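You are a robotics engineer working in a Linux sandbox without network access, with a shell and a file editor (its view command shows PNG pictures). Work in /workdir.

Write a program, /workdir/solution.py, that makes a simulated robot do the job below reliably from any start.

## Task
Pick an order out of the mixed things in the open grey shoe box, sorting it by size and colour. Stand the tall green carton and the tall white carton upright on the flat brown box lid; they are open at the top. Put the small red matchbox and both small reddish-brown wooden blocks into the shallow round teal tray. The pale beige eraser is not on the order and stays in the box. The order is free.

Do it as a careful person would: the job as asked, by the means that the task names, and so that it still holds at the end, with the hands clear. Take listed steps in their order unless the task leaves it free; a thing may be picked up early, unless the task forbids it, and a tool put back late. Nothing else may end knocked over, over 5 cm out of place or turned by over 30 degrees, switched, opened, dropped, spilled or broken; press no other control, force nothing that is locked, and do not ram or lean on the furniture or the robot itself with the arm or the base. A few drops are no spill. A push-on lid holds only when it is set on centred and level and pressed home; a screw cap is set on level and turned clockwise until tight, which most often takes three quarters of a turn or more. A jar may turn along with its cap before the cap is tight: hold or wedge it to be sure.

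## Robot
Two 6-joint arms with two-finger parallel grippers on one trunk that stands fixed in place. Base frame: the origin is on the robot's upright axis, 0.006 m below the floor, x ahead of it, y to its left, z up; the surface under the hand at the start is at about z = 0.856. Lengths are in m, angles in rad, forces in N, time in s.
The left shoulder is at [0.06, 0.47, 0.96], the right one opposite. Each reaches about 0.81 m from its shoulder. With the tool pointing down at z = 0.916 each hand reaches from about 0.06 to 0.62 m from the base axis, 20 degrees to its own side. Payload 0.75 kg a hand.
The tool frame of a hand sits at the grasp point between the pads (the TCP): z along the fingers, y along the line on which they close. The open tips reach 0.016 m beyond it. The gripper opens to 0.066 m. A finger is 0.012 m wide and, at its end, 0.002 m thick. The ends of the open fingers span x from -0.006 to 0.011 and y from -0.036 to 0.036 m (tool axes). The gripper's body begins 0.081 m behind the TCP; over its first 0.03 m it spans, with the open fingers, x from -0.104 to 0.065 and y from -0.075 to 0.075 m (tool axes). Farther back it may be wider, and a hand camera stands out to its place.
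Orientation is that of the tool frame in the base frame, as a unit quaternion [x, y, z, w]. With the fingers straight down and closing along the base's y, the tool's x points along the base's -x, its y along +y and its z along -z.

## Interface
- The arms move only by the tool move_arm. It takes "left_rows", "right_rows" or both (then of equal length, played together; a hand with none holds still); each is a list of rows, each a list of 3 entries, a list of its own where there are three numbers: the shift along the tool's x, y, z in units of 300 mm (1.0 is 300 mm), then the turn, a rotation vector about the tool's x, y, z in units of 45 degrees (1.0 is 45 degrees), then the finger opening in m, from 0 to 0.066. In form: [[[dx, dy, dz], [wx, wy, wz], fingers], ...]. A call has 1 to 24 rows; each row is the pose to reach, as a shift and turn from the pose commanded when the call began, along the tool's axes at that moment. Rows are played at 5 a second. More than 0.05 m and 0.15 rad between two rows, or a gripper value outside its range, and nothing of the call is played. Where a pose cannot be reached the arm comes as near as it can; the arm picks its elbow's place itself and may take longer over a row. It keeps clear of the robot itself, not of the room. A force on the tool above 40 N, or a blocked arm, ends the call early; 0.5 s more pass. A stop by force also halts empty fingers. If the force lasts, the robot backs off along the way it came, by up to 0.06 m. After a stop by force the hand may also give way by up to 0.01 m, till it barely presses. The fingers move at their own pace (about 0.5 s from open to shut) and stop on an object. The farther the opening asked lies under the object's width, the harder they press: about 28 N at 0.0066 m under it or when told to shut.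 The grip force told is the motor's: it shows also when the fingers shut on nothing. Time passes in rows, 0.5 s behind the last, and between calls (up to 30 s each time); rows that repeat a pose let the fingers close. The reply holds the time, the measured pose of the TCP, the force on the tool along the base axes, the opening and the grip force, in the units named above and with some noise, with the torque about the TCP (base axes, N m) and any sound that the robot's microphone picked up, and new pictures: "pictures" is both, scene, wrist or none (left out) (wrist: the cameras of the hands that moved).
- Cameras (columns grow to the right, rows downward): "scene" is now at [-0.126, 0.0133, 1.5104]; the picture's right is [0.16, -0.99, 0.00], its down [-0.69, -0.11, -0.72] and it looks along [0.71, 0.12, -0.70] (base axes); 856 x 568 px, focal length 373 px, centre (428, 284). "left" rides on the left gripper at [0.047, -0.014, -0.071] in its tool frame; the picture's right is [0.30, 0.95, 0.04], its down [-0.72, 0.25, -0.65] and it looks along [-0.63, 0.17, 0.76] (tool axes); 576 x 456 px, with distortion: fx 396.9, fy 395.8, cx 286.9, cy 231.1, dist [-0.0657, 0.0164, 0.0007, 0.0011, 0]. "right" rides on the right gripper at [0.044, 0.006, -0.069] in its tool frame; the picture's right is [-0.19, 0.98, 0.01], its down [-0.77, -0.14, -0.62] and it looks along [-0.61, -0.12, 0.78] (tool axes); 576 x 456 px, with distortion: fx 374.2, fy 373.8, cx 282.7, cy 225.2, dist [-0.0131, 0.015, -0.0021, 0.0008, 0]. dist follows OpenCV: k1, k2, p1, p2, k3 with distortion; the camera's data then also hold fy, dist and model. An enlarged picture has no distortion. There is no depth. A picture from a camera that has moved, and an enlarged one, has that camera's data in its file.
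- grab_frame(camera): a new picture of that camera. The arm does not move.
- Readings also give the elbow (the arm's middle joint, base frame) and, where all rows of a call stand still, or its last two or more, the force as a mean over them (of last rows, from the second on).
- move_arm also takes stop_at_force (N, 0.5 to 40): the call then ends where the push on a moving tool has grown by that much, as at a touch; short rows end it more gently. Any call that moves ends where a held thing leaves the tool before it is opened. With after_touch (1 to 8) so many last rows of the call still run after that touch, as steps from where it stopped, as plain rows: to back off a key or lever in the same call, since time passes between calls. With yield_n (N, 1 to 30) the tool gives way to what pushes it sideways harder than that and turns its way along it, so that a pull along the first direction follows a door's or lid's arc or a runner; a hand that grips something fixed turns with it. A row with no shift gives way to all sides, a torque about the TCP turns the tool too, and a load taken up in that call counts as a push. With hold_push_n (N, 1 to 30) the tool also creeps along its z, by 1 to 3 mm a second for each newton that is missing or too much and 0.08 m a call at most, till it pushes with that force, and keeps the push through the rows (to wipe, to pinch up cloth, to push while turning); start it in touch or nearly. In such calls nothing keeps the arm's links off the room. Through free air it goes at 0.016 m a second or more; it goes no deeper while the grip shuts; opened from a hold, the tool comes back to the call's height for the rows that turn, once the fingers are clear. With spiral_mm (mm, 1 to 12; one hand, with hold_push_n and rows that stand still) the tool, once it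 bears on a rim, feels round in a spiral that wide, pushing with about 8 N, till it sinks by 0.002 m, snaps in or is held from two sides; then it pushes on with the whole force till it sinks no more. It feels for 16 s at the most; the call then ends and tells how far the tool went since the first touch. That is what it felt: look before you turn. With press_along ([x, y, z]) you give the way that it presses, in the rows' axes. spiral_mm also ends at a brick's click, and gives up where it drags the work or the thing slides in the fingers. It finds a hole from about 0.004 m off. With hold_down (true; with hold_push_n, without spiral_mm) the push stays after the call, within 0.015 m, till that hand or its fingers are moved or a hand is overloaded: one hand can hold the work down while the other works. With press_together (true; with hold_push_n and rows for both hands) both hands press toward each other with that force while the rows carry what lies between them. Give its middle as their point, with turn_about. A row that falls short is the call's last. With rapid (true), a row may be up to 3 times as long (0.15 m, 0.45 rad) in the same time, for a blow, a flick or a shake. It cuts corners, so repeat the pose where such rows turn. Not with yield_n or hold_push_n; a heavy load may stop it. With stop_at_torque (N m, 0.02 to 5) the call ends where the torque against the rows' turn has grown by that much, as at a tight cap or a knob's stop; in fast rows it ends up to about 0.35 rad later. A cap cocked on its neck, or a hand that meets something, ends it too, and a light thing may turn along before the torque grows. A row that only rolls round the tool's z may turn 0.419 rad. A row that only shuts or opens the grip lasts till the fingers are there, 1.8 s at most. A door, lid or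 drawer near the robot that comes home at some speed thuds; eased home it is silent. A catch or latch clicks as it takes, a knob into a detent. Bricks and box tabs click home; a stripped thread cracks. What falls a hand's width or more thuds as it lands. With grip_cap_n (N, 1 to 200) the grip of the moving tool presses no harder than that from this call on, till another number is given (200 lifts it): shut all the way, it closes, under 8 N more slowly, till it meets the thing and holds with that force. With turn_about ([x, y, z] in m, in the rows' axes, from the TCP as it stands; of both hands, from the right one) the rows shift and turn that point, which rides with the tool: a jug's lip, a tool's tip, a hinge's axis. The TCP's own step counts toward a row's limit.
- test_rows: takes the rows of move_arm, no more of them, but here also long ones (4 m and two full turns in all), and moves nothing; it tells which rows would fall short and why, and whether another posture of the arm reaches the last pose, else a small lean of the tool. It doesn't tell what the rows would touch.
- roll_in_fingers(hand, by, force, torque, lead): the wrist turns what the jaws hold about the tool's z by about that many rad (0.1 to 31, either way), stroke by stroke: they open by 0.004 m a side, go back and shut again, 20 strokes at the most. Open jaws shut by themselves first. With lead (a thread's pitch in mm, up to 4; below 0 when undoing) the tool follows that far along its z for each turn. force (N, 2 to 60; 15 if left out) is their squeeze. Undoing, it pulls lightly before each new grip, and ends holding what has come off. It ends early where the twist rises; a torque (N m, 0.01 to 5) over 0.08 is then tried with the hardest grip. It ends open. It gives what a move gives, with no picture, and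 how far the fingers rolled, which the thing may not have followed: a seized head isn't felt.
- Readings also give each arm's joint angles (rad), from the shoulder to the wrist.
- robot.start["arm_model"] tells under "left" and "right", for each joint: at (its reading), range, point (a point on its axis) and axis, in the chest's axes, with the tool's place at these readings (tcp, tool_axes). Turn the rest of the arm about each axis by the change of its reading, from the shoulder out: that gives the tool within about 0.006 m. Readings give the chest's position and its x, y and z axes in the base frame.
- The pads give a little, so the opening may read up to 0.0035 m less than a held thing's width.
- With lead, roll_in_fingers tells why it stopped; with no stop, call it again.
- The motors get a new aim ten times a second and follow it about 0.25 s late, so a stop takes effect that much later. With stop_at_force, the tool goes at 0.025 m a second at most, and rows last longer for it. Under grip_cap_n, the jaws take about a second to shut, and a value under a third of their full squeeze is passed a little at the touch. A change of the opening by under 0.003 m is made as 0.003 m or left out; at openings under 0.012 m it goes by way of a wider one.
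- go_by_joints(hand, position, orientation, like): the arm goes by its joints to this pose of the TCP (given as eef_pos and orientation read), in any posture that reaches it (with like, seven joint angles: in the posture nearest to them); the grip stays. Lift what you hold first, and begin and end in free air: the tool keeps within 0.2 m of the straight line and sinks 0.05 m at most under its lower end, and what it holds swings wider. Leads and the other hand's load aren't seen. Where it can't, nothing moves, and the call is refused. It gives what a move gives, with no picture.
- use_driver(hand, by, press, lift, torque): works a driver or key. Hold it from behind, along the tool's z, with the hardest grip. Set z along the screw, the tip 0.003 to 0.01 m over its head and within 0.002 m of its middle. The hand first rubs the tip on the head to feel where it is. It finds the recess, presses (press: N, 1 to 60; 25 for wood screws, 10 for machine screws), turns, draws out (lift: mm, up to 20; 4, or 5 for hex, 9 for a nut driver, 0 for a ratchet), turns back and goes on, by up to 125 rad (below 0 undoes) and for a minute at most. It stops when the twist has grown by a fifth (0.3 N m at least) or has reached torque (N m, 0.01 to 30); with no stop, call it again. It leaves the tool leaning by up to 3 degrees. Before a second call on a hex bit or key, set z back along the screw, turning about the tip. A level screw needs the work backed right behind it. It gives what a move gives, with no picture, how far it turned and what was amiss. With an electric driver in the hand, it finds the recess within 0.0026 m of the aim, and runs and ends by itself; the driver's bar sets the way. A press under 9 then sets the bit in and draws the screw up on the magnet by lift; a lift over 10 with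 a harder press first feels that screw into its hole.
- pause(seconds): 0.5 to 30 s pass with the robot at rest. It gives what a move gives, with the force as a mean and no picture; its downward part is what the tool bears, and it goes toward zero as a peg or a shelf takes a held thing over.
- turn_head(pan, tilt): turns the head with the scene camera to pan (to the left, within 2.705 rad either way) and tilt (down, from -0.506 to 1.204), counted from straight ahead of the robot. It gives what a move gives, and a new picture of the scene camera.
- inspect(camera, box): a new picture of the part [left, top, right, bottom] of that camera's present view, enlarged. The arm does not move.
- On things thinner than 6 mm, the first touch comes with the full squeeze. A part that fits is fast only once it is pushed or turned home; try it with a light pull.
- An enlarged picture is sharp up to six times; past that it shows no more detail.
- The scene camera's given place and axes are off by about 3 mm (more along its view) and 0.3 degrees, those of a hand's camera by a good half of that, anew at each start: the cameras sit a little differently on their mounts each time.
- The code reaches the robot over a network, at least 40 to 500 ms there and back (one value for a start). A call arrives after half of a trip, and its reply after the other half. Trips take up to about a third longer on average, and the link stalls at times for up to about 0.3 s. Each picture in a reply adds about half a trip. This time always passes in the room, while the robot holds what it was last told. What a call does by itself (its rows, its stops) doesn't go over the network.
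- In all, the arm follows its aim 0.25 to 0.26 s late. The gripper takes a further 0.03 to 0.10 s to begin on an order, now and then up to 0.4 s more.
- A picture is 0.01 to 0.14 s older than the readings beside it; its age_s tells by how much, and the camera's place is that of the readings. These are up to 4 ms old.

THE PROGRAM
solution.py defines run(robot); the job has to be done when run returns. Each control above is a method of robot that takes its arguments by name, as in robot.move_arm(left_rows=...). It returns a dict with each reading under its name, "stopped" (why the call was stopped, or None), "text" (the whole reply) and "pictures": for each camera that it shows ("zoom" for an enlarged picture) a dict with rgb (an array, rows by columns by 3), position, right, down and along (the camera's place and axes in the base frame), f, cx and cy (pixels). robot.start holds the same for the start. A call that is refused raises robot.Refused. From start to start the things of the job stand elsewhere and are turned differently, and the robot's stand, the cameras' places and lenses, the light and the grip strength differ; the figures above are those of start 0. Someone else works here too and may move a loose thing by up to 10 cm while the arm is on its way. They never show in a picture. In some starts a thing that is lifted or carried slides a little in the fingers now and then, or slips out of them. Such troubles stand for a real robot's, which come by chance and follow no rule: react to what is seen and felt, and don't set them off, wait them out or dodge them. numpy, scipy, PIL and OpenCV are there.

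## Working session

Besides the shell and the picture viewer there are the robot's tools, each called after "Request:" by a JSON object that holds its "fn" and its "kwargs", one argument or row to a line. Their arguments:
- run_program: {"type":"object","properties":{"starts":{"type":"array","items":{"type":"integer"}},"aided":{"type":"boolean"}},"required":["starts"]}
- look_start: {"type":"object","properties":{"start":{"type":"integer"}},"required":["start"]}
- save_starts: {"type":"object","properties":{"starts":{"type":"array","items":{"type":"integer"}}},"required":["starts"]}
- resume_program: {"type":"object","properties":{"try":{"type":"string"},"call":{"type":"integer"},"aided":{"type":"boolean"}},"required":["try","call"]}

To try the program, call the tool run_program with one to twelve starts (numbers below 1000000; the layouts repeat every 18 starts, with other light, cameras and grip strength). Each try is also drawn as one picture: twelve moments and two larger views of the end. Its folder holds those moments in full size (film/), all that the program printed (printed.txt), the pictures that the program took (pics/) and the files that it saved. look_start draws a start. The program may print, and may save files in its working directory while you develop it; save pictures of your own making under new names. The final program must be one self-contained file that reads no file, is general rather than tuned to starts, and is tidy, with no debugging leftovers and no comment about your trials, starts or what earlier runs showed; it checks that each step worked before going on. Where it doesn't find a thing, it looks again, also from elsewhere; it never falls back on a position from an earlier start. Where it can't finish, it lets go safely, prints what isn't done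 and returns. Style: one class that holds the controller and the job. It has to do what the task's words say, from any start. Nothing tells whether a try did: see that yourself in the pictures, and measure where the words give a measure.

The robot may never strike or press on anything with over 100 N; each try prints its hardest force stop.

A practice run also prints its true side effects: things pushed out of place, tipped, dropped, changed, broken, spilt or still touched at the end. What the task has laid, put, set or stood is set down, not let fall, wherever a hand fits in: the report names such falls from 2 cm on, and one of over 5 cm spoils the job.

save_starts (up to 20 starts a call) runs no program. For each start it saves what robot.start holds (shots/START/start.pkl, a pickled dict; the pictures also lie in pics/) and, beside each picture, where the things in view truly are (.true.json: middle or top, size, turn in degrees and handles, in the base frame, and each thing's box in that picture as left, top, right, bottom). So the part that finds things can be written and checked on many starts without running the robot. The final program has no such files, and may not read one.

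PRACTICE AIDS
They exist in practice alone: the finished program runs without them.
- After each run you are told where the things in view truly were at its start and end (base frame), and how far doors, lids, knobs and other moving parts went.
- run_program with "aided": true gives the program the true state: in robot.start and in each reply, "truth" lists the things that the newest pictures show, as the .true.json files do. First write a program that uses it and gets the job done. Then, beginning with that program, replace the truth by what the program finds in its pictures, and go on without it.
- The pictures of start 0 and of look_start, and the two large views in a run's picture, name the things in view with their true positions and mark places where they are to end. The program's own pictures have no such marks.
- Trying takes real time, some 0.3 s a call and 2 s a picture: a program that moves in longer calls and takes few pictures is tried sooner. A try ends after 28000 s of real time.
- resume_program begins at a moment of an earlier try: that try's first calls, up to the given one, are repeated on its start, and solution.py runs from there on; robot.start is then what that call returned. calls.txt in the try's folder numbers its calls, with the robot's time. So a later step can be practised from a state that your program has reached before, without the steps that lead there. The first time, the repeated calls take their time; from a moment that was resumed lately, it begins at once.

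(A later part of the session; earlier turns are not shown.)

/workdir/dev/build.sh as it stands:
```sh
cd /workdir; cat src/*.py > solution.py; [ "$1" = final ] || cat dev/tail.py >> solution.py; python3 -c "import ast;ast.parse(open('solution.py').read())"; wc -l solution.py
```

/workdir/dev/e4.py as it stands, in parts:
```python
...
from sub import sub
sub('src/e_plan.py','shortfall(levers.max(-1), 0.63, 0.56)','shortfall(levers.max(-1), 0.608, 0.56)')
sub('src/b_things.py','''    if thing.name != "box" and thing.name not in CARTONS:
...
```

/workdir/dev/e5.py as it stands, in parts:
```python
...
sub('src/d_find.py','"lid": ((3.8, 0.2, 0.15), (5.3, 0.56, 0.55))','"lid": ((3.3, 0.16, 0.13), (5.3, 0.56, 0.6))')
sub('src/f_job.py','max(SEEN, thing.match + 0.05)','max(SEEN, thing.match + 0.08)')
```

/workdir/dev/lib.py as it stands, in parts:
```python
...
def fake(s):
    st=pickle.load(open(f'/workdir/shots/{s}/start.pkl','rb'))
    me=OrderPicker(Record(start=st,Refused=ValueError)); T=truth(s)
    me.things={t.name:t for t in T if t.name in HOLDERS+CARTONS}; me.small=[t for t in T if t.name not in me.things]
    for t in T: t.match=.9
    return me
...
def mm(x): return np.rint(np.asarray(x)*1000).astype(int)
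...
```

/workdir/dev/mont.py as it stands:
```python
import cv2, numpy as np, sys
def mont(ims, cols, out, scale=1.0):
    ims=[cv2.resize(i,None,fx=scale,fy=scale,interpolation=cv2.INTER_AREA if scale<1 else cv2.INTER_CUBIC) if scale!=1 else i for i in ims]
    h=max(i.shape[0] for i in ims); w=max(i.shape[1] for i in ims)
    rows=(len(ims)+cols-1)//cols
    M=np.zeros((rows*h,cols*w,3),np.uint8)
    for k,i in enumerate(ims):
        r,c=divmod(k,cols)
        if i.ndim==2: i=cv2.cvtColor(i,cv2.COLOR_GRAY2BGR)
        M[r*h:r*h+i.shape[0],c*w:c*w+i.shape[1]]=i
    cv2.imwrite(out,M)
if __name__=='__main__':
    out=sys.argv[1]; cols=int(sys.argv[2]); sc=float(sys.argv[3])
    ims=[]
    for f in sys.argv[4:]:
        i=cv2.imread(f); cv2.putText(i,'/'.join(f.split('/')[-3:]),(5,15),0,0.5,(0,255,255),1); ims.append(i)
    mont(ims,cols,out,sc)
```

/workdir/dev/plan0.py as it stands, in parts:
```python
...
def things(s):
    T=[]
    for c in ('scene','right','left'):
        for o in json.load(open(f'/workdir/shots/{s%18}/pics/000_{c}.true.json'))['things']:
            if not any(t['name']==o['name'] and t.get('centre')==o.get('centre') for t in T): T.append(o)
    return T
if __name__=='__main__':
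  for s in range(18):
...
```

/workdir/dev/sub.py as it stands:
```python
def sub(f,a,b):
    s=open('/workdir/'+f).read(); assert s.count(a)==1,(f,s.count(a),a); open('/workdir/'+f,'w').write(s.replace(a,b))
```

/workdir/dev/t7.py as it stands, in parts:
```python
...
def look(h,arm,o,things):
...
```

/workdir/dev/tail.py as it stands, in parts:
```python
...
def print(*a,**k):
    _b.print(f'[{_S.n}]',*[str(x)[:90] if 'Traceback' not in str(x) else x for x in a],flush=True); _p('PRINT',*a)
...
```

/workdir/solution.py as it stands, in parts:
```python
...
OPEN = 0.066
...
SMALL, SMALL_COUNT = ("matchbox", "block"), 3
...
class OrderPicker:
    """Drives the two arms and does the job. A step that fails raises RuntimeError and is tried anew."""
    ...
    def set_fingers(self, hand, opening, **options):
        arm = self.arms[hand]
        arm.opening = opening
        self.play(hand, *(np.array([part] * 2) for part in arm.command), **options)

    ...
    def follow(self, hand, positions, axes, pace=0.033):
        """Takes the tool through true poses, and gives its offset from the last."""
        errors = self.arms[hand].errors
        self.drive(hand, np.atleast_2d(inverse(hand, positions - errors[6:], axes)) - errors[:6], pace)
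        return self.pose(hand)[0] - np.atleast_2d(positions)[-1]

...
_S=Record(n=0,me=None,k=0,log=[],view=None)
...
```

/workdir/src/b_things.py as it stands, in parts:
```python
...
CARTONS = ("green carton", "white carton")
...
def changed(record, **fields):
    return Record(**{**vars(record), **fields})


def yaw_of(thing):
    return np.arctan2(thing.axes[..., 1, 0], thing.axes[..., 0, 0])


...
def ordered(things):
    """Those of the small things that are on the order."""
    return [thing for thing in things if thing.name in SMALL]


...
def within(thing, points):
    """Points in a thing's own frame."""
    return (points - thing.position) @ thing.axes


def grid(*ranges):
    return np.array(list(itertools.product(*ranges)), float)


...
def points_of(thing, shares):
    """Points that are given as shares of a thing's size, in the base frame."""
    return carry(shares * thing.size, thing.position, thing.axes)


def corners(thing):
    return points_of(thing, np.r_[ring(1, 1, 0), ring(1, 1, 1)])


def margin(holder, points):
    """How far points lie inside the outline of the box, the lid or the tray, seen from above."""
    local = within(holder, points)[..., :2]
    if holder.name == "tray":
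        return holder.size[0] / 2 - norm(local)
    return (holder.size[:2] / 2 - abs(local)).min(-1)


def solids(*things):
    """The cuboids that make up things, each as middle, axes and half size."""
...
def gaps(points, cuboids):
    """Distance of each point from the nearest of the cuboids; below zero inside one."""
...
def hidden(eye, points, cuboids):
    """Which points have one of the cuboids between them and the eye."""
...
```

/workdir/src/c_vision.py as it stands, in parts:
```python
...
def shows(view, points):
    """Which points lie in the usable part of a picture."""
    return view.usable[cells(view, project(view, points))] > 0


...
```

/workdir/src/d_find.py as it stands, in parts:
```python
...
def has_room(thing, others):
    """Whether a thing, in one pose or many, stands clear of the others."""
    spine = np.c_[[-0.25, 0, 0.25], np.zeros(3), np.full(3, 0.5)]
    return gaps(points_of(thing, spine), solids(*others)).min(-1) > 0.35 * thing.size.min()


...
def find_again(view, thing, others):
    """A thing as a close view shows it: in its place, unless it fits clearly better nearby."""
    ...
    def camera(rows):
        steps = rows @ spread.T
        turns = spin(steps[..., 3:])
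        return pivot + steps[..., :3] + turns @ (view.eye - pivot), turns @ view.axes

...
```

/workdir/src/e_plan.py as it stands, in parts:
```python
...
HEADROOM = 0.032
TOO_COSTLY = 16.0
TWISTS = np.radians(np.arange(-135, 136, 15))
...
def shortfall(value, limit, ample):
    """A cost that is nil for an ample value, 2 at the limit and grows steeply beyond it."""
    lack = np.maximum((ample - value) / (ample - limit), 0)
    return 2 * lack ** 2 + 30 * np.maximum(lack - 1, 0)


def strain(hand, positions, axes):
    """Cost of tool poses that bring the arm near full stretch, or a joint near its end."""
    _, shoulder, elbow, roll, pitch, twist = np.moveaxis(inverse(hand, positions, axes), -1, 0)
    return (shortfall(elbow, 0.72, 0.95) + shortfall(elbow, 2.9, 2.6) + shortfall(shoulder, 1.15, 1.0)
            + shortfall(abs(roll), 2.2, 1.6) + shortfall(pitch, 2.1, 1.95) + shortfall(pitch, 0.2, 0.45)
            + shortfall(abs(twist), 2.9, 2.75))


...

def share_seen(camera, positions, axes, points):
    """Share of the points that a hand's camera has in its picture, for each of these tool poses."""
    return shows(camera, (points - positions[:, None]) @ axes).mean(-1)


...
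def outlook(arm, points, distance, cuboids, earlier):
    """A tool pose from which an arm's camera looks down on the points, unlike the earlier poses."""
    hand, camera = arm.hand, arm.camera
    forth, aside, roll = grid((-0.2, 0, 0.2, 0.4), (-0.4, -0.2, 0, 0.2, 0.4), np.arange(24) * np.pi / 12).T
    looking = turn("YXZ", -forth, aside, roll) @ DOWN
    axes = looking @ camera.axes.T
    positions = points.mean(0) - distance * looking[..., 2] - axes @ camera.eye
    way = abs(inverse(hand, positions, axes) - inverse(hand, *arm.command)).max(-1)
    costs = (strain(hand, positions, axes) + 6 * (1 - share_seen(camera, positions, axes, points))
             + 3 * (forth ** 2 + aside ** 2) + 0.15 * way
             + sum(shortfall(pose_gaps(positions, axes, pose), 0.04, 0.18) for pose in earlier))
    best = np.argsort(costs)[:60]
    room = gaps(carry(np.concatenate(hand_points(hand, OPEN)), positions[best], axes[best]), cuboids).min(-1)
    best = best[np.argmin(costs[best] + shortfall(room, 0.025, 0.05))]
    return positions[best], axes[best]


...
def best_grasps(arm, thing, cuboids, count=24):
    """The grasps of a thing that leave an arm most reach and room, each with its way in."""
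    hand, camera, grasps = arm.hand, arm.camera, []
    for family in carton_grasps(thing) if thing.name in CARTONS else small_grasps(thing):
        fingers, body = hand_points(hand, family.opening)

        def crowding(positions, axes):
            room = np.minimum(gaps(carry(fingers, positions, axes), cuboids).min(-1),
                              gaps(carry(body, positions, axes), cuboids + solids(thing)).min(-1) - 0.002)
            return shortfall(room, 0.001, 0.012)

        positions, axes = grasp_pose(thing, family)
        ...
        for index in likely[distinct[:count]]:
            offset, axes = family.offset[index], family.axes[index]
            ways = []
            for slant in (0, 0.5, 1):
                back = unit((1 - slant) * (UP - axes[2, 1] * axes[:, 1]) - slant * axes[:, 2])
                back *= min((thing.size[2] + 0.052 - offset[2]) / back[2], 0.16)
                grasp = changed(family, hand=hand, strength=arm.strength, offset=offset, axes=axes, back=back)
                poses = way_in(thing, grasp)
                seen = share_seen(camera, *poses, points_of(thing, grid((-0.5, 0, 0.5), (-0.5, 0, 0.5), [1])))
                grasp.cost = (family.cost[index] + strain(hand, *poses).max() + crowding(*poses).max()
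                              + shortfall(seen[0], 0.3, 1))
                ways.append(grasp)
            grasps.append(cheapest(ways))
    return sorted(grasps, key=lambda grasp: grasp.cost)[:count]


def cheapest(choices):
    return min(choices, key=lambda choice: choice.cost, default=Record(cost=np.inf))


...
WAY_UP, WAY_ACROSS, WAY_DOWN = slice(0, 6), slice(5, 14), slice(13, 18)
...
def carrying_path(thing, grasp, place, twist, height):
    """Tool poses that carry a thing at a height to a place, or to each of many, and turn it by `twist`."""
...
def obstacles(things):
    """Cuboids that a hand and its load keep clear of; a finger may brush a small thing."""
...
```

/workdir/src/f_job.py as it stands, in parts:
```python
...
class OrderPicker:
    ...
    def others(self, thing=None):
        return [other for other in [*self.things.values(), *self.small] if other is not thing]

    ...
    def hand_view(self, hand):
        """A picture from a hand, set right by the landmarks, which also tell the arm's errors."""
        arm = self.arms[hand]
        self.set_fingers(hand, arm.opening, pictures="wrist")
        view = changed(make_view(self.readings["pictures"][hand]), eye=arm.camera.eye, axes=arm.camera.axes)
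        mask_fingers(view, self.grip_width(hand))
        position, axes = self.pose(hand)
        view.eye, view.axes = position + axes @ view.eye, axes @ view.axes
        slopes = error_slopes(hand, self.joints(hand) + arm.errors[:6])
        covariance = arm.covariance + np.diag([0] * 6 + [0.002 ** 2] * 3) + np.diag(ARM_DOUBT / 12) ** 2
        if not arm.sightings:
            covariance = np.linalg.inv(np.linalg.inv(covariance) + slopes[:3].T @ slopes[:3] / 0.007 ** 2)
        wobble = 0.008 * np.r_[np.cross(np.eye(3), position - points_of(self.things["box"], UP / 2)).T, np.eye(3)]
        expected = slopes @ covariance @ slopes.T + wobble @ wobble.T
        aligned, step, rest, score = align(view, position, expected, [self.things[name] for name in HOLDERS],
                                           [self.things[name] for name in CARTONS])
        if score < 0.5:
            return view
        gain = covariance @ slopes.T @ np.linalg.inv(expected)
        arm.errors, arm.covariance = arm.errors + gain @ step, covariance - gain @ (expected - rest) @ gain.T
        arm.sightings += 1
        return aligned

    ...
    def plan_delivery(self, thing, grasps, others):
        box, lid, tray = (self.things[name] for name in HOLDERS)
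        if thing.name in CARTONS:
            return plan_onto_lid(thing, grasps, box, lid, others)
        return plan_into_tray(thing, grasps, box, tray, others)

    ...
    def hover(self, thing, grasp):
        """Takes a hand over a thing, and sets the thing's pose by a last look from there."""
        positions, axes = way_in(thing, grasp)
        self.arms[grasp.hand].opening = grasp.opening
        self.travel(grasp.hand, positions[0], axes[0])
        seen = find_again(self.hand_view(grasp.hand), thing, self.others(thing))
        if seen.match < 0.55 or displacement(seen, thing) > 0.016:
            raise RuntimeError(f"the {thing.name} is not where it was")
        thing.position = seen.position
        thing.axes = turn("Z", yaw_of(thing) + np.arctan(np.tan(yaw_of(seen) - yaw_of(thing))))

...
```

View /tmp/a.png

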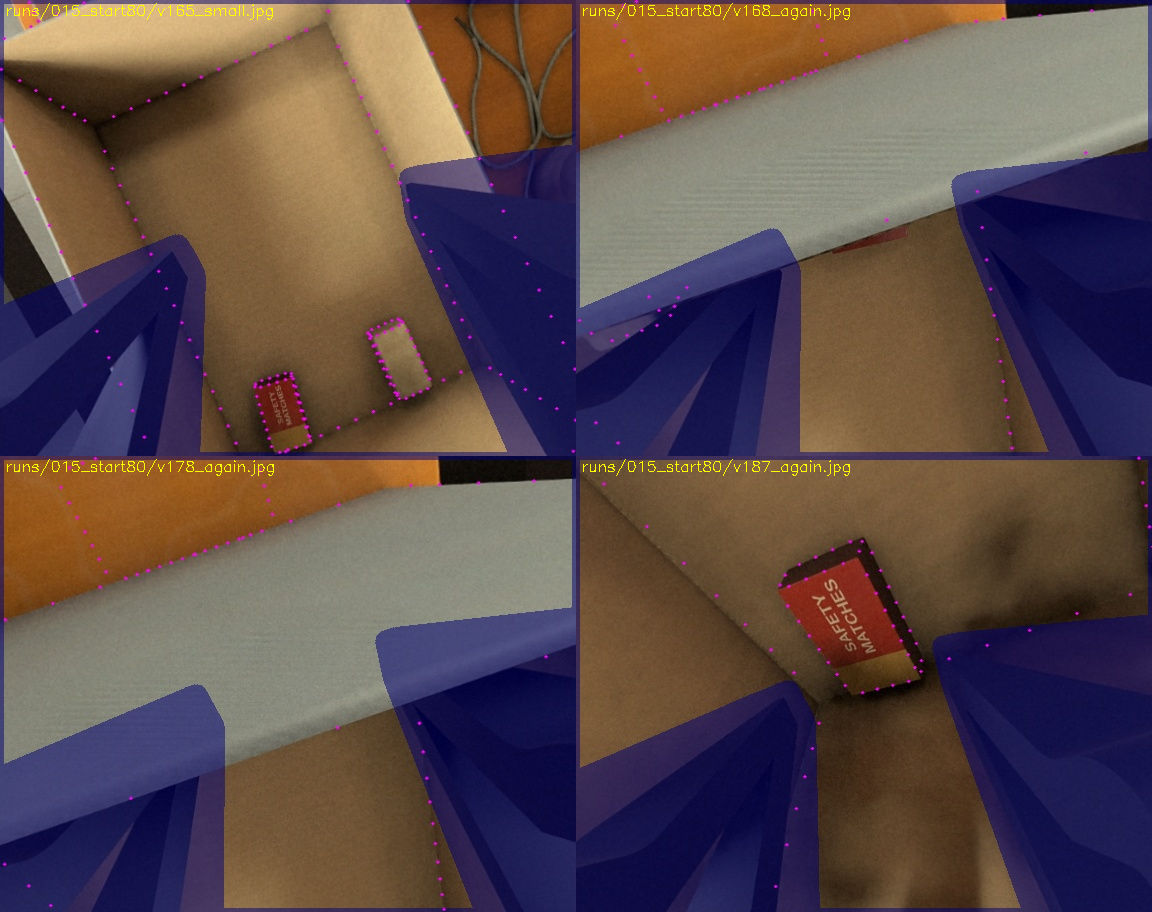

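```bash
cd /workdir && cat dev/t9.py; grep -h "Setback" runs/0*/printed.txt | cut -d']' -f2 | cut -c1-70 | sort | uniq -c | sort -rn | head -20;  grep -v "^\[[ 0-9]*\]   [lr] \|anchor" runs/015_start84/log.txt | awk -F'[][]' '{split($2,a," "); if (a[1]>=112 && a[1]<=128) print}' | cut -c1-200
```

```text
exec(open('/workdir/dev/lib.py').read())
from multiprocessing import Pool
def one(k):
    rng=np.random.default_rng(k); me=fake(k%18); box,lid=me.things['box'],me.things['lid']
    for n,y in zip(CARTONS,(.06,-.06)): me.things[n]=changed(me.things[n],position=lid.position+[0,y,.035])
    er=[t for t in me.small if t.name=='eraser']
    while 1:
        t=new_thing(rng.choice(SMALL),points_of(box,np.array([[*rng.uniform(-.5,.5,2),0]]))[0]+FLOOR*UP,rng.uniform(0,np.pi))
        if margin(box,corners(t)).min()>.004 and gaps(corners(t),solids(*er)).min()>.003 and has_room(t,er): break
    me.small=er+[t]; o=me.others(t); c=[]
    for h in ('right','left'):
        G=best_grasps(me.arms[h],t,obstacles(o)); c.append(cheapest(G).cost)
        if h=='right': c.append(me.plan_delivery(t,G,o).cost)
    return k,t.name,mm(t.position[:2]),mm(within(box,t.position)[:2]),int(np.degrees(yaw_of(t)-yaw_of(box))),int(1000*margin(box,corners(t)).min()),np.array(c)
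with Pool(2) as P: R=P.map(one,range(108))
c=np.array([r[-1] for r in R]); print([(x,(c[:,1]>x).mean().round(2),(np.minimum(c[:,1],c[:,2])>x).mean().round(2)) for x in (2,4,6,10)])
for r in R:
    if r[-1][1]>5: print(*r)
     13  Setback: the fingers do not get down around the white carton
      8  Setback: the matchbox is not where it was
      8  Setback: the fingers do not get down around the green carton
      5  Setback: the block is not where it was
      5  Setback: nothing is found that a hand can take to the tray
      4  Setback: the fingers do not get down around the block
      2  Setback: the right arm stopped: stopped in row 5 (right hand): the fo
      2  Setback: move_arm was refused: row 1 steps farther than a row can; no
      1  Setback: the white carton has caught on something
      1  Setback: the right arm stopped: stopped in row 8 (right hand): the he
      1  Setback: the right arm stopped: stopped in row 7 (right hand): the he
      1  Setback: the right arm stopped: stopped in row 2 (left hand): the for
      1  Setback: the right arm stopped: out of reach
      1  Setback: the left arm stopped: stopped in row 9 (left hand): the forc
      1  Setback: the left arm stopped: stopped in row 8 (left hand): the forc
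      1  Setback: the left arm stopped: stopped in row 7 (left hand): the forc
      1  Setback: the left arm stopped: stopped in row 6 (left hand): the forc
      1  Setback: the left arm stopped: stopped in row 5 (left hand): the forc
      1  Setback: the left arm stopped: stopped in row 4 (left hand): the forc
      1  Setback: the left arm stopped: stopped in row 22 (left hand): the for
[112 257] around False 0.84 0.84 0.90 0.79 0.79
[113 257] around False 0.84 0.84 0.90 0.79 0.79
[114 257] small:
[116 264]   align [ 1 -1  2  4  7 -7] 0.75
[116 264] small: block[ 389 -130  856] y-3 s[52 31 21] m0.86 matchbox[ 329 -160  856] y85 s[50 28 13] m0.84 block[ 271 -159  856] y-93 s[51 31 20] m0.84
[116 264] small: eraser[ 371 -223  856] y-88 s[54 27 20] m0.62
[116 264] PLAN 0.1 right block g0.1 w31/53 [  0   0 -24] off[-1  0 18] back[ 0  0 54] -> tray[ 360 -448  856] tw-15
[118 278]   align [0 0 0 0 0 0] 0.00
[118 278] again block[380 -69 856] y44 s[52 31 21] m0.35 shift [-9 61  0]
[118 278] PRINT Setback: the block is not where it was
[121 284] around False 0.84 0.84 0.89 0.79 0.79
[122 284] small:
[124 291]   align [-1 -2  1  6 -3 -2] 0.80
[124 291] small: matchbox[ 329 -161  856] y85 s[50 29 13] m0.84 block[ 271 -160  856] y-93 s[51 31 20] m0.83 block[389 -48 856] y-6 s[52 31 20] m0.74
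[124 291] small:
[124 291] PLAN 0.2 right block g0.2 w31/53 [  0   0 -24] off[-1  0 18] back[ 0  0 54] -> tray[ 360 -448  856] tw-15
[126 305]   align [-2  0 -2 -1  4  2] 0.72
[126 305] again block[386 -47 857] y-6 s[52 31 20] m0.87 shift [-2  1  1]
```

```bash
cd /workdir && python3 - <<'E'
import sys; sys.path.insert(0,'dev')
from sub import sub
sub('src/e_plan.py','''                seen = share_seen(camera, *poses, points_of(thing, grid((-0.5, 0, 0.5), (-0.5, 0, 0.5), [1])))
                grasp.cost = (family.cost[index] + strain(hand, *poses).max() + crowding(*poses).max()
                              + shortfall(seen[0], 0.3, 1))
''','''                view = mounted(arm.camera, poses[0][0], poses[1][0])
                grasp.sight = np.mean(shows(view, top) & ~hidden(view.eye, top, cuboids))
                grasp.cost = (family.cost[index] + strain(hand, *poses).max() + crowding(*poses).max()
                              + 4 * (1 - grasp.sight) ** 2)
''')
sub('src/e_plan.py','''    hand, camera, grasps = arm.hand, arm.camera, []
    for family''','''    hand, grasps, top = arm.hand, [], points_of(thing, grid((-0.5, 0, 0.5), (-0.5, 0, 0.5), [1]))
    for family''')
sub('src/e_plan.py','''def share_seen(camera, positions, axes, points):
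    """Share of the points that a hand's camera has in its picture, for each of these tool poses."""
    return shows(camera, (points - positions[:, None]) @ axes).mean(-1)
''','''def mounted(camera, position, axes):
    """A view that is given in the tool's frame, in the base frame."""
    return changed(camera, eye=position + axes @ camera.eye, axes=axes @ camera.axes)
''')
sub('src/e_plan.py','''    costs = (strain(hand, positions, axes) + 6 * (1 - share_seen(camera, positions, axes, points))
             + 3 * (forth ** 2 + aside ** 2) + 0.15 * way
''','''    missed = np.mean(~shows(camera, (points - positions[:, None]) @ axes), axis=-1)
    costs = (strain(hand, positions, axes) + 6 * missed + 3 * (forth ** 2 + aside ** 2) + 0.15 * way
''')
sub('src/f_job.py','''        view.eye, view.axes = position + axes @ view.eye, axes @ view.axes
''','''        view = mounted(view, position, axes)
''')
sub('src/f_job.py','''        """Takes a hand over a thing, and sets the thing's pose by a last look from there."""''','''        """Takes a hand over a thing and, if its camera has the thing in sight, sets its pose by a last look."""''')
sub('src/f_job.py','''        seen = find_again(self.hand_view(grasp.hand), thing, self.others(thing))
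''','''        view = self.hand_view(grasp.hand)
        if grasp.sight < 0.5:
            return
        seen = find_again(view, thing, self.others(thing))
''')
E
export OMP_NUM_THREADS=1 OPENBLAS_NUM_THREADS=1; time python3 dev/t9.py
```

```text
[(2, np.float64(0.11), np.float64(0.05)), (4, np.float64(0.06), np.float64(0.02)), (6, np.float64(0.04), np.float64(0.01)), (10, np.float64(0.03), np.float64(0.01))]
0 block [369 148] [-72 116] 101 16 [11.9 21.7  3.6]
36 matchbox [418 154] [-22 126] 76 4 [3.5 6.9 0.6]
51 matchbox [365 -21] [-43 -79] 37 37 [3.1 5.2 0.2]
69 matchbox [403 177] [  6 117] 129 13 [17.9  inf  1.2]
103 block [420 -99] [ -61 -102] 149 20 [ 8.8 11.1 12.4]
real	1m31.509s
user	2m57.640s
sys	0m1.323s
```

```bash
cd /workdir && cat > dev/t13.py <<'E'
exec(open('/workdir/dev/lib.py').read())
from multiprocessing import Pool
def setup(k):
    rng=np.random.default_rng(k); me=fake(k%18); box,lid=me.things['box'],me.things['lid']
    for n,y in zip(CARTONS,(.06,-.06)): me.things[n]=changed(me.things[n],position=lid.position+[0,y,.035])
    er=[t for t in me.small if t.name=='eraser']; O=ordered(me.small); t0=O[rng.integers(len(O))]; rest=[x for x in me.small if x is not t0]
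    while 1:
        a=rng.uniform(0,2*np.pi); t=changed(t0,position=t0.position+rng.uniform(.05,.1)*np.array([np.cos(a),np.sin(a),0]))
        if margin(box,corners(t)).min()>.004 and gaps(corners(t),solids(*rest)).min()>.001 and has_room(t,rest): break
    me.small=er+[t]; return me,t,er
def one(k):
    me,t,er=setup(k); box=me.things['box']
    m=margin(box,corners(t)).min(); g=gaps(corners(t),solids(*er)).min()
    if m>.035 and g>.02: return None
    o=me.others(t); G=best_grasps(me.arms['right'],t,obstacles(o))
    return k,t.name,mm(t.position[:2]),mm(within(box,t.position)[:2]),int(np.degrees(yaw_of(t)-yaw_of(box))),mm(m),mm(g),round(G[0].sight,1) if G else 0,np.array([cheapest(G).cost,me.plan_delivery(t,G,o).cost])
if __name__=='__main__':
    with Pool(2) as P: R=P.map(one,range(540),5)
    R=[r for r in R if r]; c=np.array([r[-1] for r in R]); print(len(R),[(x,int((c[:,1]>x).sum())) for x in (2,4,6,10,16)])
    for r in R:
        if r[-1][1]>7: print(*r)
E
export OMP_NUM_THREADS=1 OPENBLAS_NUM_THREADS=1; time python3 dev/t13.py
```

```text
261 [(2, 87), (4, 46), (6, 28), (10, 13), (16, 7)]
75 block [ 446 -263] [  79 -128] -80 5 2 1.0 [4.8 8.9]
85 block [ 437 -117] [ -45 -122] -91 11 60 1.0 [6.4 7.9]
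99 block [ 331 -116] [ -80 -115] 57 5 85 1.0 [ 4.1 11.8]
151 block [ 257 -222] [ -77 -119] 98 14 88 1.0 [ 5.4 12.8]
157 matchbox [ 452 -106] [ -30 -112] 120 19 35 1.0 [ 9.  17.9]
186 matchbox [ 319 -217] [ -77 -118] 90 14 93 1.0 [ 6.2 11.3]
195 matchbox [325  93] [-76  37] 89 20 141 1.0 [ 6.9 13.3]
213 matchbox [331 -51] [ -78 -107] 89 18 96 1.0 [ 6.1 11.8]
217 block [ 270 -131] [ -86 -109] 84 8 99 1.0 [4.6 8.9]
264 matchbox [ 412 -210] [  82 -110] -96 12 7 1.0 [ 9.1 17.6]
307 block [ 269 -149] [ -86 -127] 84 7 99 1.0 [4.2 8.2]
389 matchbox [ 303 -238] [ -88 -103] -86 6 102 1.0 [5.1 7.8]
391 matchbox [555 -85] [  75 -100] 120 10 7 1.0 [10.8 20.2]
416 block [ 454 -246] [  76 -121] 91 12 1 1.0 [10.1 19.6]
422 matchbox [328 -83] [ -72 -101] 84 20 87 0.8 [ 7.5 16.8]
440 matchbox [330  37] [-83  18] 84 9 130 1.0 [ 9.9 19.2]
458 matchbox [334  32] [-78  14] 84 14 124 1.0 [3.7 7. ]
481 block [557 -81] [ 77 -96] 104 11 9 0.9 [ 8.2 16.7]
483 matchbox [320  84] [-82  28] 89 14 138 0.0 [7.1 9.8]
504 block [342 -77] [ -82 -110] 93 13 99 1.0 [ 5.8 14.9]
535 matchbox [ 445 -111] [ -37 -117] 120 15 43 1.0 [ 7.4 10. ]
real	3m21.708s
user	6m33.521s
sys	0m5.175s
```

```bash
cd /workdir && sed -i 's/^TOO_COSTLY = 16.0/TOO_COSTLY = 24.0/' src/e_plan.py && cat > dev/exp_drop.py <<'E'

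# ---- experiment: lay the first small thing on the table between box and tray, and act as after a slip
_ca=OrderPicker.carry_along
def _drop(s,plan,part,pace):
    if plan.thing.name in SMALL and part==WAY_ACROSS and _S.k<2:
        _S.k+=1; h=plan.grasp.hand
        P,A=carrying_path(plan.thing,plan.grasp,plan.place,plan.twist,plan.height)
        m=np.maximum(margin(s.things['box'],P),margin(s.things['tray'],P)); i=m.argmin()
        s.follow(h,P[5:i+1],A[5:i+1],pace); s.set_fingers(h,OPEN); s.set_fingers(h,0)
        raise RuntimeError('test drop')
    return _ca(s,plan,part,pace)
OrderPicker.carry_along=_drop
E
bash dev/build.sh; cat dev/exp_drop.py >> solution.py
```

```text
1556 solution.py
```

Request:
{"fn": "run_program", "kwargs": {
  "starts": [81,72,82,77],
  "aided": true
}}

```text
start 81: the program ran to its end; ended at 1162 s after 427 calls; force stops 0; side effects: cedar block was dropped, not set down; cedar block was dropped, not set down; cedar block was let fall 14 cm into its place; cedar block was let fall 12 cm into its place; picture: runs/016_start81/film.png
truly, at the start (base frame, m): pasta box middle [0.387, 0.129, 0.944], turned -178.0 degrees; box lid middle [0.35, 0.34, 0.861], turned -83.0 degrees; fragrant rice box middle [0.395, 0.041, 0.929], turned -160.0 degrees; matchbox middle [0.346, -0.039, 0.855], turned 97.0 degrees; teal lid top [0.448, -0.403, 0.847], turned -127.0 degrees; cedar block middle [0.471, -0.038, 0.857], turned 162.0 degrees; cedar block middle [0.405, -0.054, 0.857], turned 64.0 degrees; shoe box middle [0.396, 0.008, 0.904], turned -83.0 degrees; suede eraser middle [0.455, -0.106, 0.857], turned -83.0 degrees; tub lid middle [0.448, -0.403, 0.854], turned -127.0 degrees; lace end middle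 [0.688, -0.036, 0.9]
truly, at the end (base frame, m): pasta box middle [0.346, 0.396, 0.975], turned -163.0 degrees; box lid middle [0.351, 0.34, 0.861], turned -83.0 degrees; fragrant rice box middle [0.362, 0.285, 0.96], turned -160.0 degrees; matchbox middle [0.424, -0.368, 0.855], turned 67.0 degrees; teal lid top [0.448, -0.403, 0.847], turned -127.0 degrees; cedar block middle [0.443, -0.276, 0.853], turned 162.0 degrees; cedar block middle [0.419, -0.217, 0.858], turned 10.0 degrees; tub lid middle [0.448, -0.403, 0.854], turned -127.0 degrees; serving spoon middle [0.637, -0.328, 0.91], turned -81.0 degrees; shoe tongue middle [0.711, 0.509, 0.97], turned to 0.1 degrees (shut 0.0, open 60.0); lace end middle [0.677, 0.526, 0.916]; lace end middle [0.686, 0.48, 0.915]
truly, parts that move: shoe tongue turns from 0 (shut) to 60 (open) degrees: 0.1 at the start, -1.1 to 0.1 on the way, 0.1 at the end; right eyelet flap turns from 0 (shut) to 95 (open) degrees: -0.4 at the start, -0.4 to -0.4 on the way, -0.4 at the end; left eyelet flap turns from 0 (shut) to 95 (open) degrees: -0.5 at the start, -0.5 to -0.5 on the way, -0.5 at the end; left table drawer slides from 0 (shut) to 320 (open) mm: 0 at the start, 0 to 0 on the way, 0 at the end; shoe tongue turns from 0 (shut) to 60 (open) degrees: -1.1 at the start, -1.1 to -1.1 on the way, -1.1 at the end; shoe tongue turns from 0 (shut) to 60 (open) degrees: -0.3 at the start, -0.3 to -0.3 on the way, -0.3 at the end; shoe tongue turns from 0 (shut) to 60 (open) degrees: 0.1 at the start, 0.1 to 0.1 on the way, 0.1 at the end; shoe tongue turns from 0 (shut) to 60 (open) degrees: 0 at the start, 0 to 0 on the way, 0 at the end
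[98] Setback: test drop
[125] Setback: test drop
[196] Setback: the block is not where it was
[229] Setback: the block is not where it was
[262] Setback: the block is not where it was
[296] Setback: the block is not where it was
[327] Setback: the block is not where it was
[359] Setback: the block is not where it was
[392] Setback: the block is not where it was
[424] Setback: the block is not where it was
[427] Not done: only 1 of the 3 small things are seen in the tray.

start 72: the program ran to its end; ended at 1263 s after 441 calls; force stops 0; side effects: cedar block was dropped, not set down; cedar block was let fall 15 cm into its place; picture: runs/016_start72/film.png
truly, at the start (base frame, m): pasta box middle [0.447, 0.14, 0.949], turned 8.0 degrees; box lid middle [0.448, 0.361, 0.874], turned -94.0 degrees; fragrant rice box middle [0.437, 0.067, 0.947], turned -176.0 degrees; matchbox middle [0.439, -0.022, 0.867], turned -76.0 degrees; teal lid top [0.433, -0.334, 0.86], turned -173.0 degrees; cedar block middle [0.509, -0.015, 0.869], turned 140.0 degrees; shoe box middle [0.432, 0.027, 0.916], turned -94.0 degrees; suede eraser middle [0.469, -0.096, 0.87], turned -94.0 degrees; tub lid middle [0.433, -0.334, 0.866], turned -173.0 degrees
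truly, at the end (base frame, m): pasta box middle [0.451, 0.416, 0.98], turned 23.0 degrees; box lid middle [0.448, 0.361, 0.874], turned -94.0 degrees; fragrant rice box middle [0.448, 0.301, 0.978], turned -161.0 degrees; matchbox middle [0.409, -0.376, 0.867], turned -69.0 degrees; teal lid top [0.431, -0.337, 0.86], turned -174.0 degrees; cedar block middle [0.472, -0.334, 0.87], turned 148.0 degrees; cedar block middle [0.395, -0.153, 0.87], turned -10.0 degrees; tub lid middle [0.431, -0.337, 0.866], turned -174.0 degrees; serving spoon middle [0.607, -0.347, 0.922], turned -92.0 degrees; mesh scourer middle [0.609, -0.473, 0.901]; steel bowl middle [0.689, -0.379, 0.982], turned -94.0 degrees; table spoon middle [0.623, -0.33, 0.879], turned -95.0 degrees
truly, parts that move: shoe tongue turns from 0 (shut) to 60 (open) degrees: -1.1 at the start, -1.1 to 0.1 on the way, -1.1 at the end; right eyelet flap turns from 0 (shut) to 95 (open) degrees: -0.4 at the start, -0.4 to -0.4 on the way, -0.4 at the end; left table drawer slides from 0 (shut) to 320 (open) mm: 0 at the start, 0 to 0 on the way, 0 at the end; shoe tongue turns from 0 (shut) to 60 (open) degrees: -1.1 at the start, -1.1 to -1.1 on the way, -1.1 at the end; shoe tongue turns from 0 (shut) to 60 (open) degrees: -0.3 at the start, -0.3 to -0.3 on the way, -0.3 at the end; shoe tongue turns from 0 (shut) to 60 (open) degrees: 0.1 at the start, 0.1 to 0.1 on the way, 0.1 at the end; shoe tongue turns from 0 (shut) to 60 (open) degrees: 0 at the start, 0 to 0 on the way, 0 at the end; left eyelet flap turns from 0 (shut) to 95 (open) degrees: -0.5 at the start, -0.5 to -0.5 on the way, -0.5 at the end
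[105] Setback: test drop
[132] Setback: test drop
[249] Setback: nothing is found that a hand can take to the tray
[276] Setback: nothing is found that a hand can take to the tray
[302] Setback: nothing is found that a hand can take to the tray
[331] Setback: nothing is found that a hand can take to the tray
[358] Setback: nothing is found that a hand can take to the tray
[385] Setback: nothing is found that a hand can take to the tray
[412] Setback: nothing is found that a hand can take to the tray
[440] Setback: nothing is found that a hand can take to the tray
[441] Not done: only 2 of the 3 small things are seen in the tray.

start 82: the program ran to its end; ended at 1156 s after 424 calls; force stops 0; side effects: cedar block was dropped, not set down; matchbox was dropped, not set down; matchbox was let fall 14 cm into its place; cedar block was let fall 13 cm into its place; picture: runs/016_start82/film.png
truly, at the start (base frame, m): pasta box middle [0.4, 0.042, 0.953], turned 179.0 degrees; box lid middle [0.37, 0.259, 0.869], turned -87.0 degrees; fragrant rice box middle [0.4, -0.041, 0.945], turned 172.0 degrees; matchbox middle [0.402, -0.114, 0.862], turned -114.0 degrees; teal lid top [0.412, -0.372, 0.855], turned -104.0 degrees; cedar block middle [0.468, -0.116, 0.865], turned -12.0 degrees; cedar block middle [0.339, -0.127, 0.865], turned 85.0 degrees; shoe box middle [0.395, -0.075, 0.911], turned -87.0 degrees; suede eraser middle [0.447, -0.192, 0.865], turned -87.0 degrees; tub lid middle [0.412, -0.372, 0.862], turned -104.0 degrees
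truly, at the end (base frame, m): pasta box middle [0.371, 0.318, 0.984], turned 179.0 degrees; box lid middle [0.371, 0.259, 0.869], turned -87.0 degrees; fragrant rice box middle [0.374, 0.203, 0.976], turned -173.0 degrees; matchbox middle [0.426, -0.255, 0.87], turned 87.0 degrees; teal lid top [0.412, -0.374, 0.855], turned -104.0 degrees; cedar block middle [0.534, -0.32, 0.865], turned -176.0 degrees; cedar block middle [0.452, -0.372, 0.865], turned -8.0 degrees; tub lid middle [0.412, -0.374, 0.862], turned -104.0 degrees; serving spoon middle [0.615, -0.424, 0.918], turned -85.0 degrees; steel bowl middle [0.7, -0.445, 0.977], turned -87.0 degrees; mesh scourer middle [0.633, -0.549, 0.896]; suede eraser middle [0.441, -0.178, 0.865], turned -87.0 degrees
truly, parts that move: upper cupboard door turns from 0 (shut) to 105 (open) degrees: 0 at the start, 0 to 0 on the way, 0 at the end; shoe tongue turns from 0 (shut) to 60 (open) degrees: -1.1 at the start, -1.1 to 0.1 on the way, -1.1 at the end; right eyelet flap turns from 0 (shut) to 95 (open) degrees: -0.4 at the start, -0.4 to -0.4 on the way, -0.4 at the end; left table drawer slides from 0 (shut) to 320 (open) mm: 0 at the start, 0 to 0 on the way, 0 at the end; shoe tongue turns from 0 (shut) to 60 (open) degrees: -1.1 at the start, -1.1 to -1.1 on the way, -1.1 at the end; shoe tongue turns from 0 (shut) to 60 (open) degrees: -0.2 at the start, -0.2 to -0.2 on the way, -0.2 at the end; shoe tongue turns from 0 (shut) to 60 (open) degrees: 0.1 at the start, 0.1 to 0.1 on the way, 0.1 at the end; shoe tongue turns from 0 (shut) to 60 (open) degrees: 0 at the start, 0 to 0 on the way, 0 at the end
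[132] Setback: test drop
[159] Setback: test drop
[184] Setback: the right arm stopped: stopped in row 6 (right hand): the held thing left the tool; the co
[253] Setback: nothing is found that a hand can take to the tray
[281] Setback: nothing is found that a hand can take to the tray
[310] Setback: nothing is found that a hand can take to the tray
[335] Setback: the block is not where it was
[366] Setback: nothing is found that a hand can take to the tray
[393] Setback: the block is not where it was
[420] Setback: the matchbox is not where it was
[424] Not done: only 1 of the 3 small things are seen in the tray.

start 77: the program ran to its end; ended at 1112 s after 415 calls; force stops 0; side effects: cedar block on the floor; cedar block was dropped, not set down; cedar block was dropped, not set down; cedar block was let fall 15 cm into its place; picture: runs/016_start77/film.png
truly, at the start (base frame, m): pasta box middle [0.361, 0.084, 0.934], turned -175.0 degrees; box lid middle [0.338, 0.301, 0.859], turned -85.0 degrees; fragrant rice box middle [0.376, -0.001, 0.933], turned 5.0 degrees; matchbox middle [0.445, -0.082, 0.852], turned -138.0 degrees; teal lid top [0.376, -0.363, 0.845], turned 32.0 degrees; cedar block middle [0.326, -0.097, 0.855], turned 118.0 degrees; cedar block middle [0.379, -0.075, 0.855], turned 75.0 degrees; shoe box middle [0.37, -0.036, 0.902], turned -85.0 degrees; suede eraser middle [0.425, -0.152, 0.855], turned -85.0 degrees; tub lid middle [0.376, -0.363, 0.852], turned 32.0 degrees; left table drawer middle [0.415, 0.146, 0.741], slid to 0.0 (shut 0.0, open 0.32); left sneaker's shoelace middle [0.614, 0.073, 0.87]; lace end middle [0.661, -0.091, 0.898]; shoe tongue middle [0.684, -0.07, 0.935], turned to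 -1.1 degrees (shut 0.0, open 60.0)
truly, at the end (base frame, m): pasta box middle [0.335, 0.356, 0.965], turned -175.0 degrees; box lid middle [0.338, 0.301, 0.859], turned -85.0 degrees; fragrant rice box middle [0.345, 0.243, 0.964], turned 5.0 degrees; matchbox middle [0.418, -0.365, 0.852], turned -116.0 degrees; teal lid top [0.374, -0.361, 0.845], turned 32.0 degrees; cedar block middle [0.374, -0.223, 0.851], turned 155.0 degrees; cedar block middle [-0.281, -0.56, 0.001], turned 46.0 degrees; tub lid middle [0.374, -0.361, 0.852], turned 32.0 degrees; serving spoon middle [0.598, -0.381, 0.908], turned -83.0 degrees; mesh scourer middle [0.619, -0.505, 0.887]; steel bowl middle [0.684, -0.4, 0.968], turned -85.0 degrees; shoe tongue middle [0.706, 0.452, 0.968], turned to 0.1 degrees (shut 0.0, open 60.0); table spoon middle [0.612, -0.361, 0.865], turned -86.0 degrees; lace end middle [0.672, 0.471, 0.914]; lace end middle [0.679, 0.425, 0.913]
truly, parts that move: left table drawer slides from 0 (shut) to 320 (open) mm: 0 at the start, 0 to 0 on the way, 0 at the end; shoe tongue turns from 0 (shut) to 60 (open) degrees: -1.1 at the start, -1.1 to 0.1 on the way, 0.1 at the end; shoe tongue turns from 0 (shut) to 60 (open) degrees: 0.1 at the start, 0.1 to 0.1 on the way, 0.1 at the end; shoe tongue turns from 0 (shut) to 60 (open) degrees: -1.1 at the start, -1.1 to -1.1 on the way, -1.1 at the end; right eyelet flap turns from 0 (shut) to 95 (open) degrees: -0.4 at the start, -0.4 to -0.4 on the way, -0.4 at the end; shoe tongue turns from 0 (shut) to 60 (open) degrees: 0 at the start, 0 to 0 on the way, 0 at the end; left eyelet flap turns from 0 (shut) to 95 (open) degrees: -0.6 at the start, -0.6 to -0.6 on the way, -0.6 at the end; shoe tongue turns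 from 0 (shut) to 60 (open) degrees: -0.3 at the start, -0.3 to -0.3 on the way, -0.3 at the end
[100] Setback: test drop
[127] Setback: test drop
[195] Setback: the matchbox is not where it was
[225] Setback: the matchbox is not where it was
[258] Setback: the matchbox is not where it was
[290] Setback: the matchbox is not where it was
[320] Setback: the matchbox is not where it was
[350] Setback: the matchbox is not where it was
[381] Setback: the matchbox is not where it was
[412] Setback: the matchbox is not where it was
[415] Not done: only 1 of the 3 small things are seen in the tray.
```

```bash
cd /workdir && for a in "81 168 196" "72 225 249" "77 168 195"; do set -- $a; echo == $1; grep -v "^\[[ 0-9]*\]   [lr] \|anchor\|small:$" runs/016_start$1/log.txt | awk -F'[][]' -v A=$2 -v B=$3 '{split($2,a," "); if (a[1]>=A && a[1]<=B) print}' | cut -c1-180; done; ls runs/016_start81/v1[6-9]*small* runs/016_start72/v2[34]*small* | xargs -n1 basename | tr '\n' ' '
```

```text
== 81
[169 400]   align [-2  1  0 -1 -1  6] 0.59
[169 400] small: eraser[ 454 -104  844] y-82 s[54 27 20] m0.63
[171 405]   align [ 1  0  0  1  2 -2] 0.78
[175 418]   align [ 3  1  1  3 -5 -4] 0.61
[178 427]   align [-2 -3 -2 -2 -1 -6] 0.96
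[178 427] small: matchbox[ 426 -366  844] y67 s[51 29 14] m0.92
[180 434]   align [ 0  1  0  1  1 -1] 0.98
[182 440]   align [ 2  0  0  0 -2  3] 0.98
[185 450]   align [-3 -2  0  0  0 11] 0.92
[185 450] small: eraser[ 446 -276  840] y-17 s[53 27 19] m0.67
[187 455]   align [1 1 0 0 0 1] 0.98
[190 464]   align [ 3  0  0  2 -2  3] 0.94
[193 469] small: block[ 254 -508  840] y-53 s[47 28 19] m0.67
[193 469] PLAN 0.0 right block g0.0 w28/50 [180   0   0] off[-3  0 16] back[ 0  0 55] -> tray[ 492 -402  844] tw15
[196 484]   align [0 0 0 0 0 0] 0.00
[196 484] again block[ 315 -472  840] y-82 s[47 28 19] m0.48 shift [62 37  0]
[196 484] PRINT Setback: the block is not where it was
== 72
[226 580]   align [-6  0  0  2 -2  6] 0.70
[226 580] small: eraser[469 -98 859] y-93 s[54 27 20] m0.83
[228 586]   align [-2  0  0 -4 -1 -5] 0.77
[231 597]   align [ 2 -1  0 -2 -3 -2] 0.63
[233 602]   align [ 2 -6 -1 -4 -5  3] 0.96
[233 602] small: matchbox[ 412 -383  858] y-69 s[54 30 14] m0.89 block[ 474 -341  858] y-32 s[46 28 19] m0.84
[236 614]   align [ 2  3  1  8 -2  7] 0.94
[238 622]   align [ 3  0 -1 -3  0  6] 0.93
[240 629]   align [ 1  0  0 -3 -1  2] 0.91
[242 637]   align [ 0  1  0 -2  2  1] 0.94
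[245 647]   align [ 0 -3  0 -3  3 -5] 0.98
[249 657] PRINT Setback: nothing is found that a hand can take to the tray
== 77
[168 392] around False 0.89 0.76 0.89 0.79 0.85
[169 392] small: matchbox[ 419 -363  850] y64 s[49 28 13] m0.91
[171 400]   align [-1  0  1 -5  2  2] 0.68
[173 406]   align [-2  0  0  2 -9 -1] 0.82
[173 406] small: eraser[ 426 -145  850] y-87 s[54 27 20] m0.64
[176 417]   align [ 1 -1 -2 -1  4  1] 0.70
[178 422]   align [ 3  0  0  2 -3  8] 0.97
[178 422] small: matchbox[ 421 -365  850] y65 s[50 28 13] m0.91
[181 432]   align [ 1 -2  0 -2 -1  4] 0.96
[183 438]   align [ 1  1  1  2 -2  9] 0.90
[185 443]   align [ 0  0  0  2 -2  2] 0.92
[187 448]   align [ 2  1 -2  4  2  3] 0.97
[190 458]   align [ 1 -2  1 -4 -2 -2] 0.98
[193 465] small: matchbox[ 246 -629  846] y-60 s[53 14 30] m0.74
[193 465] PLAN 0.3 right matchbox g0.0 w14/36 [0 0 0] off[ 3  0 16] back[ 0  0 66] -> tray[ 357 -325  850] tw0
[195 473]   align [0 0 0 0 0 0] 0.00
[195 473] again matchbox[ 272 -653  846] y-63 s[53 14 30] m0.79 shift [ 27 -24   0]
[195 473] PRINT Setback: the matchbox is not where it was
v231_small.jpg v233_small.jpg v236_small.jpg v238_small.jpg v240_small.jpg v242_small.jpg v245_small.jpg v249_small.jpg v167_small.jpg v169_small.jpg v171_small.jpg v175_small.jpg v178_small.jpg v180_small.jpg v182_small.jpg v185_small.jpg v187_small.jpg v190_small.jpg v193_small.jpg 
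```

```bash
cd /workdir && A=runs/016_start81; B=runs/016_start72; C=runs/016_start77; python3 dev/mont.py /tmp/a.png 3 0.8 $A/v185_small.jpg $A/v187_small.jpg $A/v193_small.jpg $B/v240_small.jpg $B/v242_small.jpg $B/v249_small.jpg $C/v185_small.jpg $C/v193_small.jpg $C/v195_again.jpg
```

```text
(no output)
```

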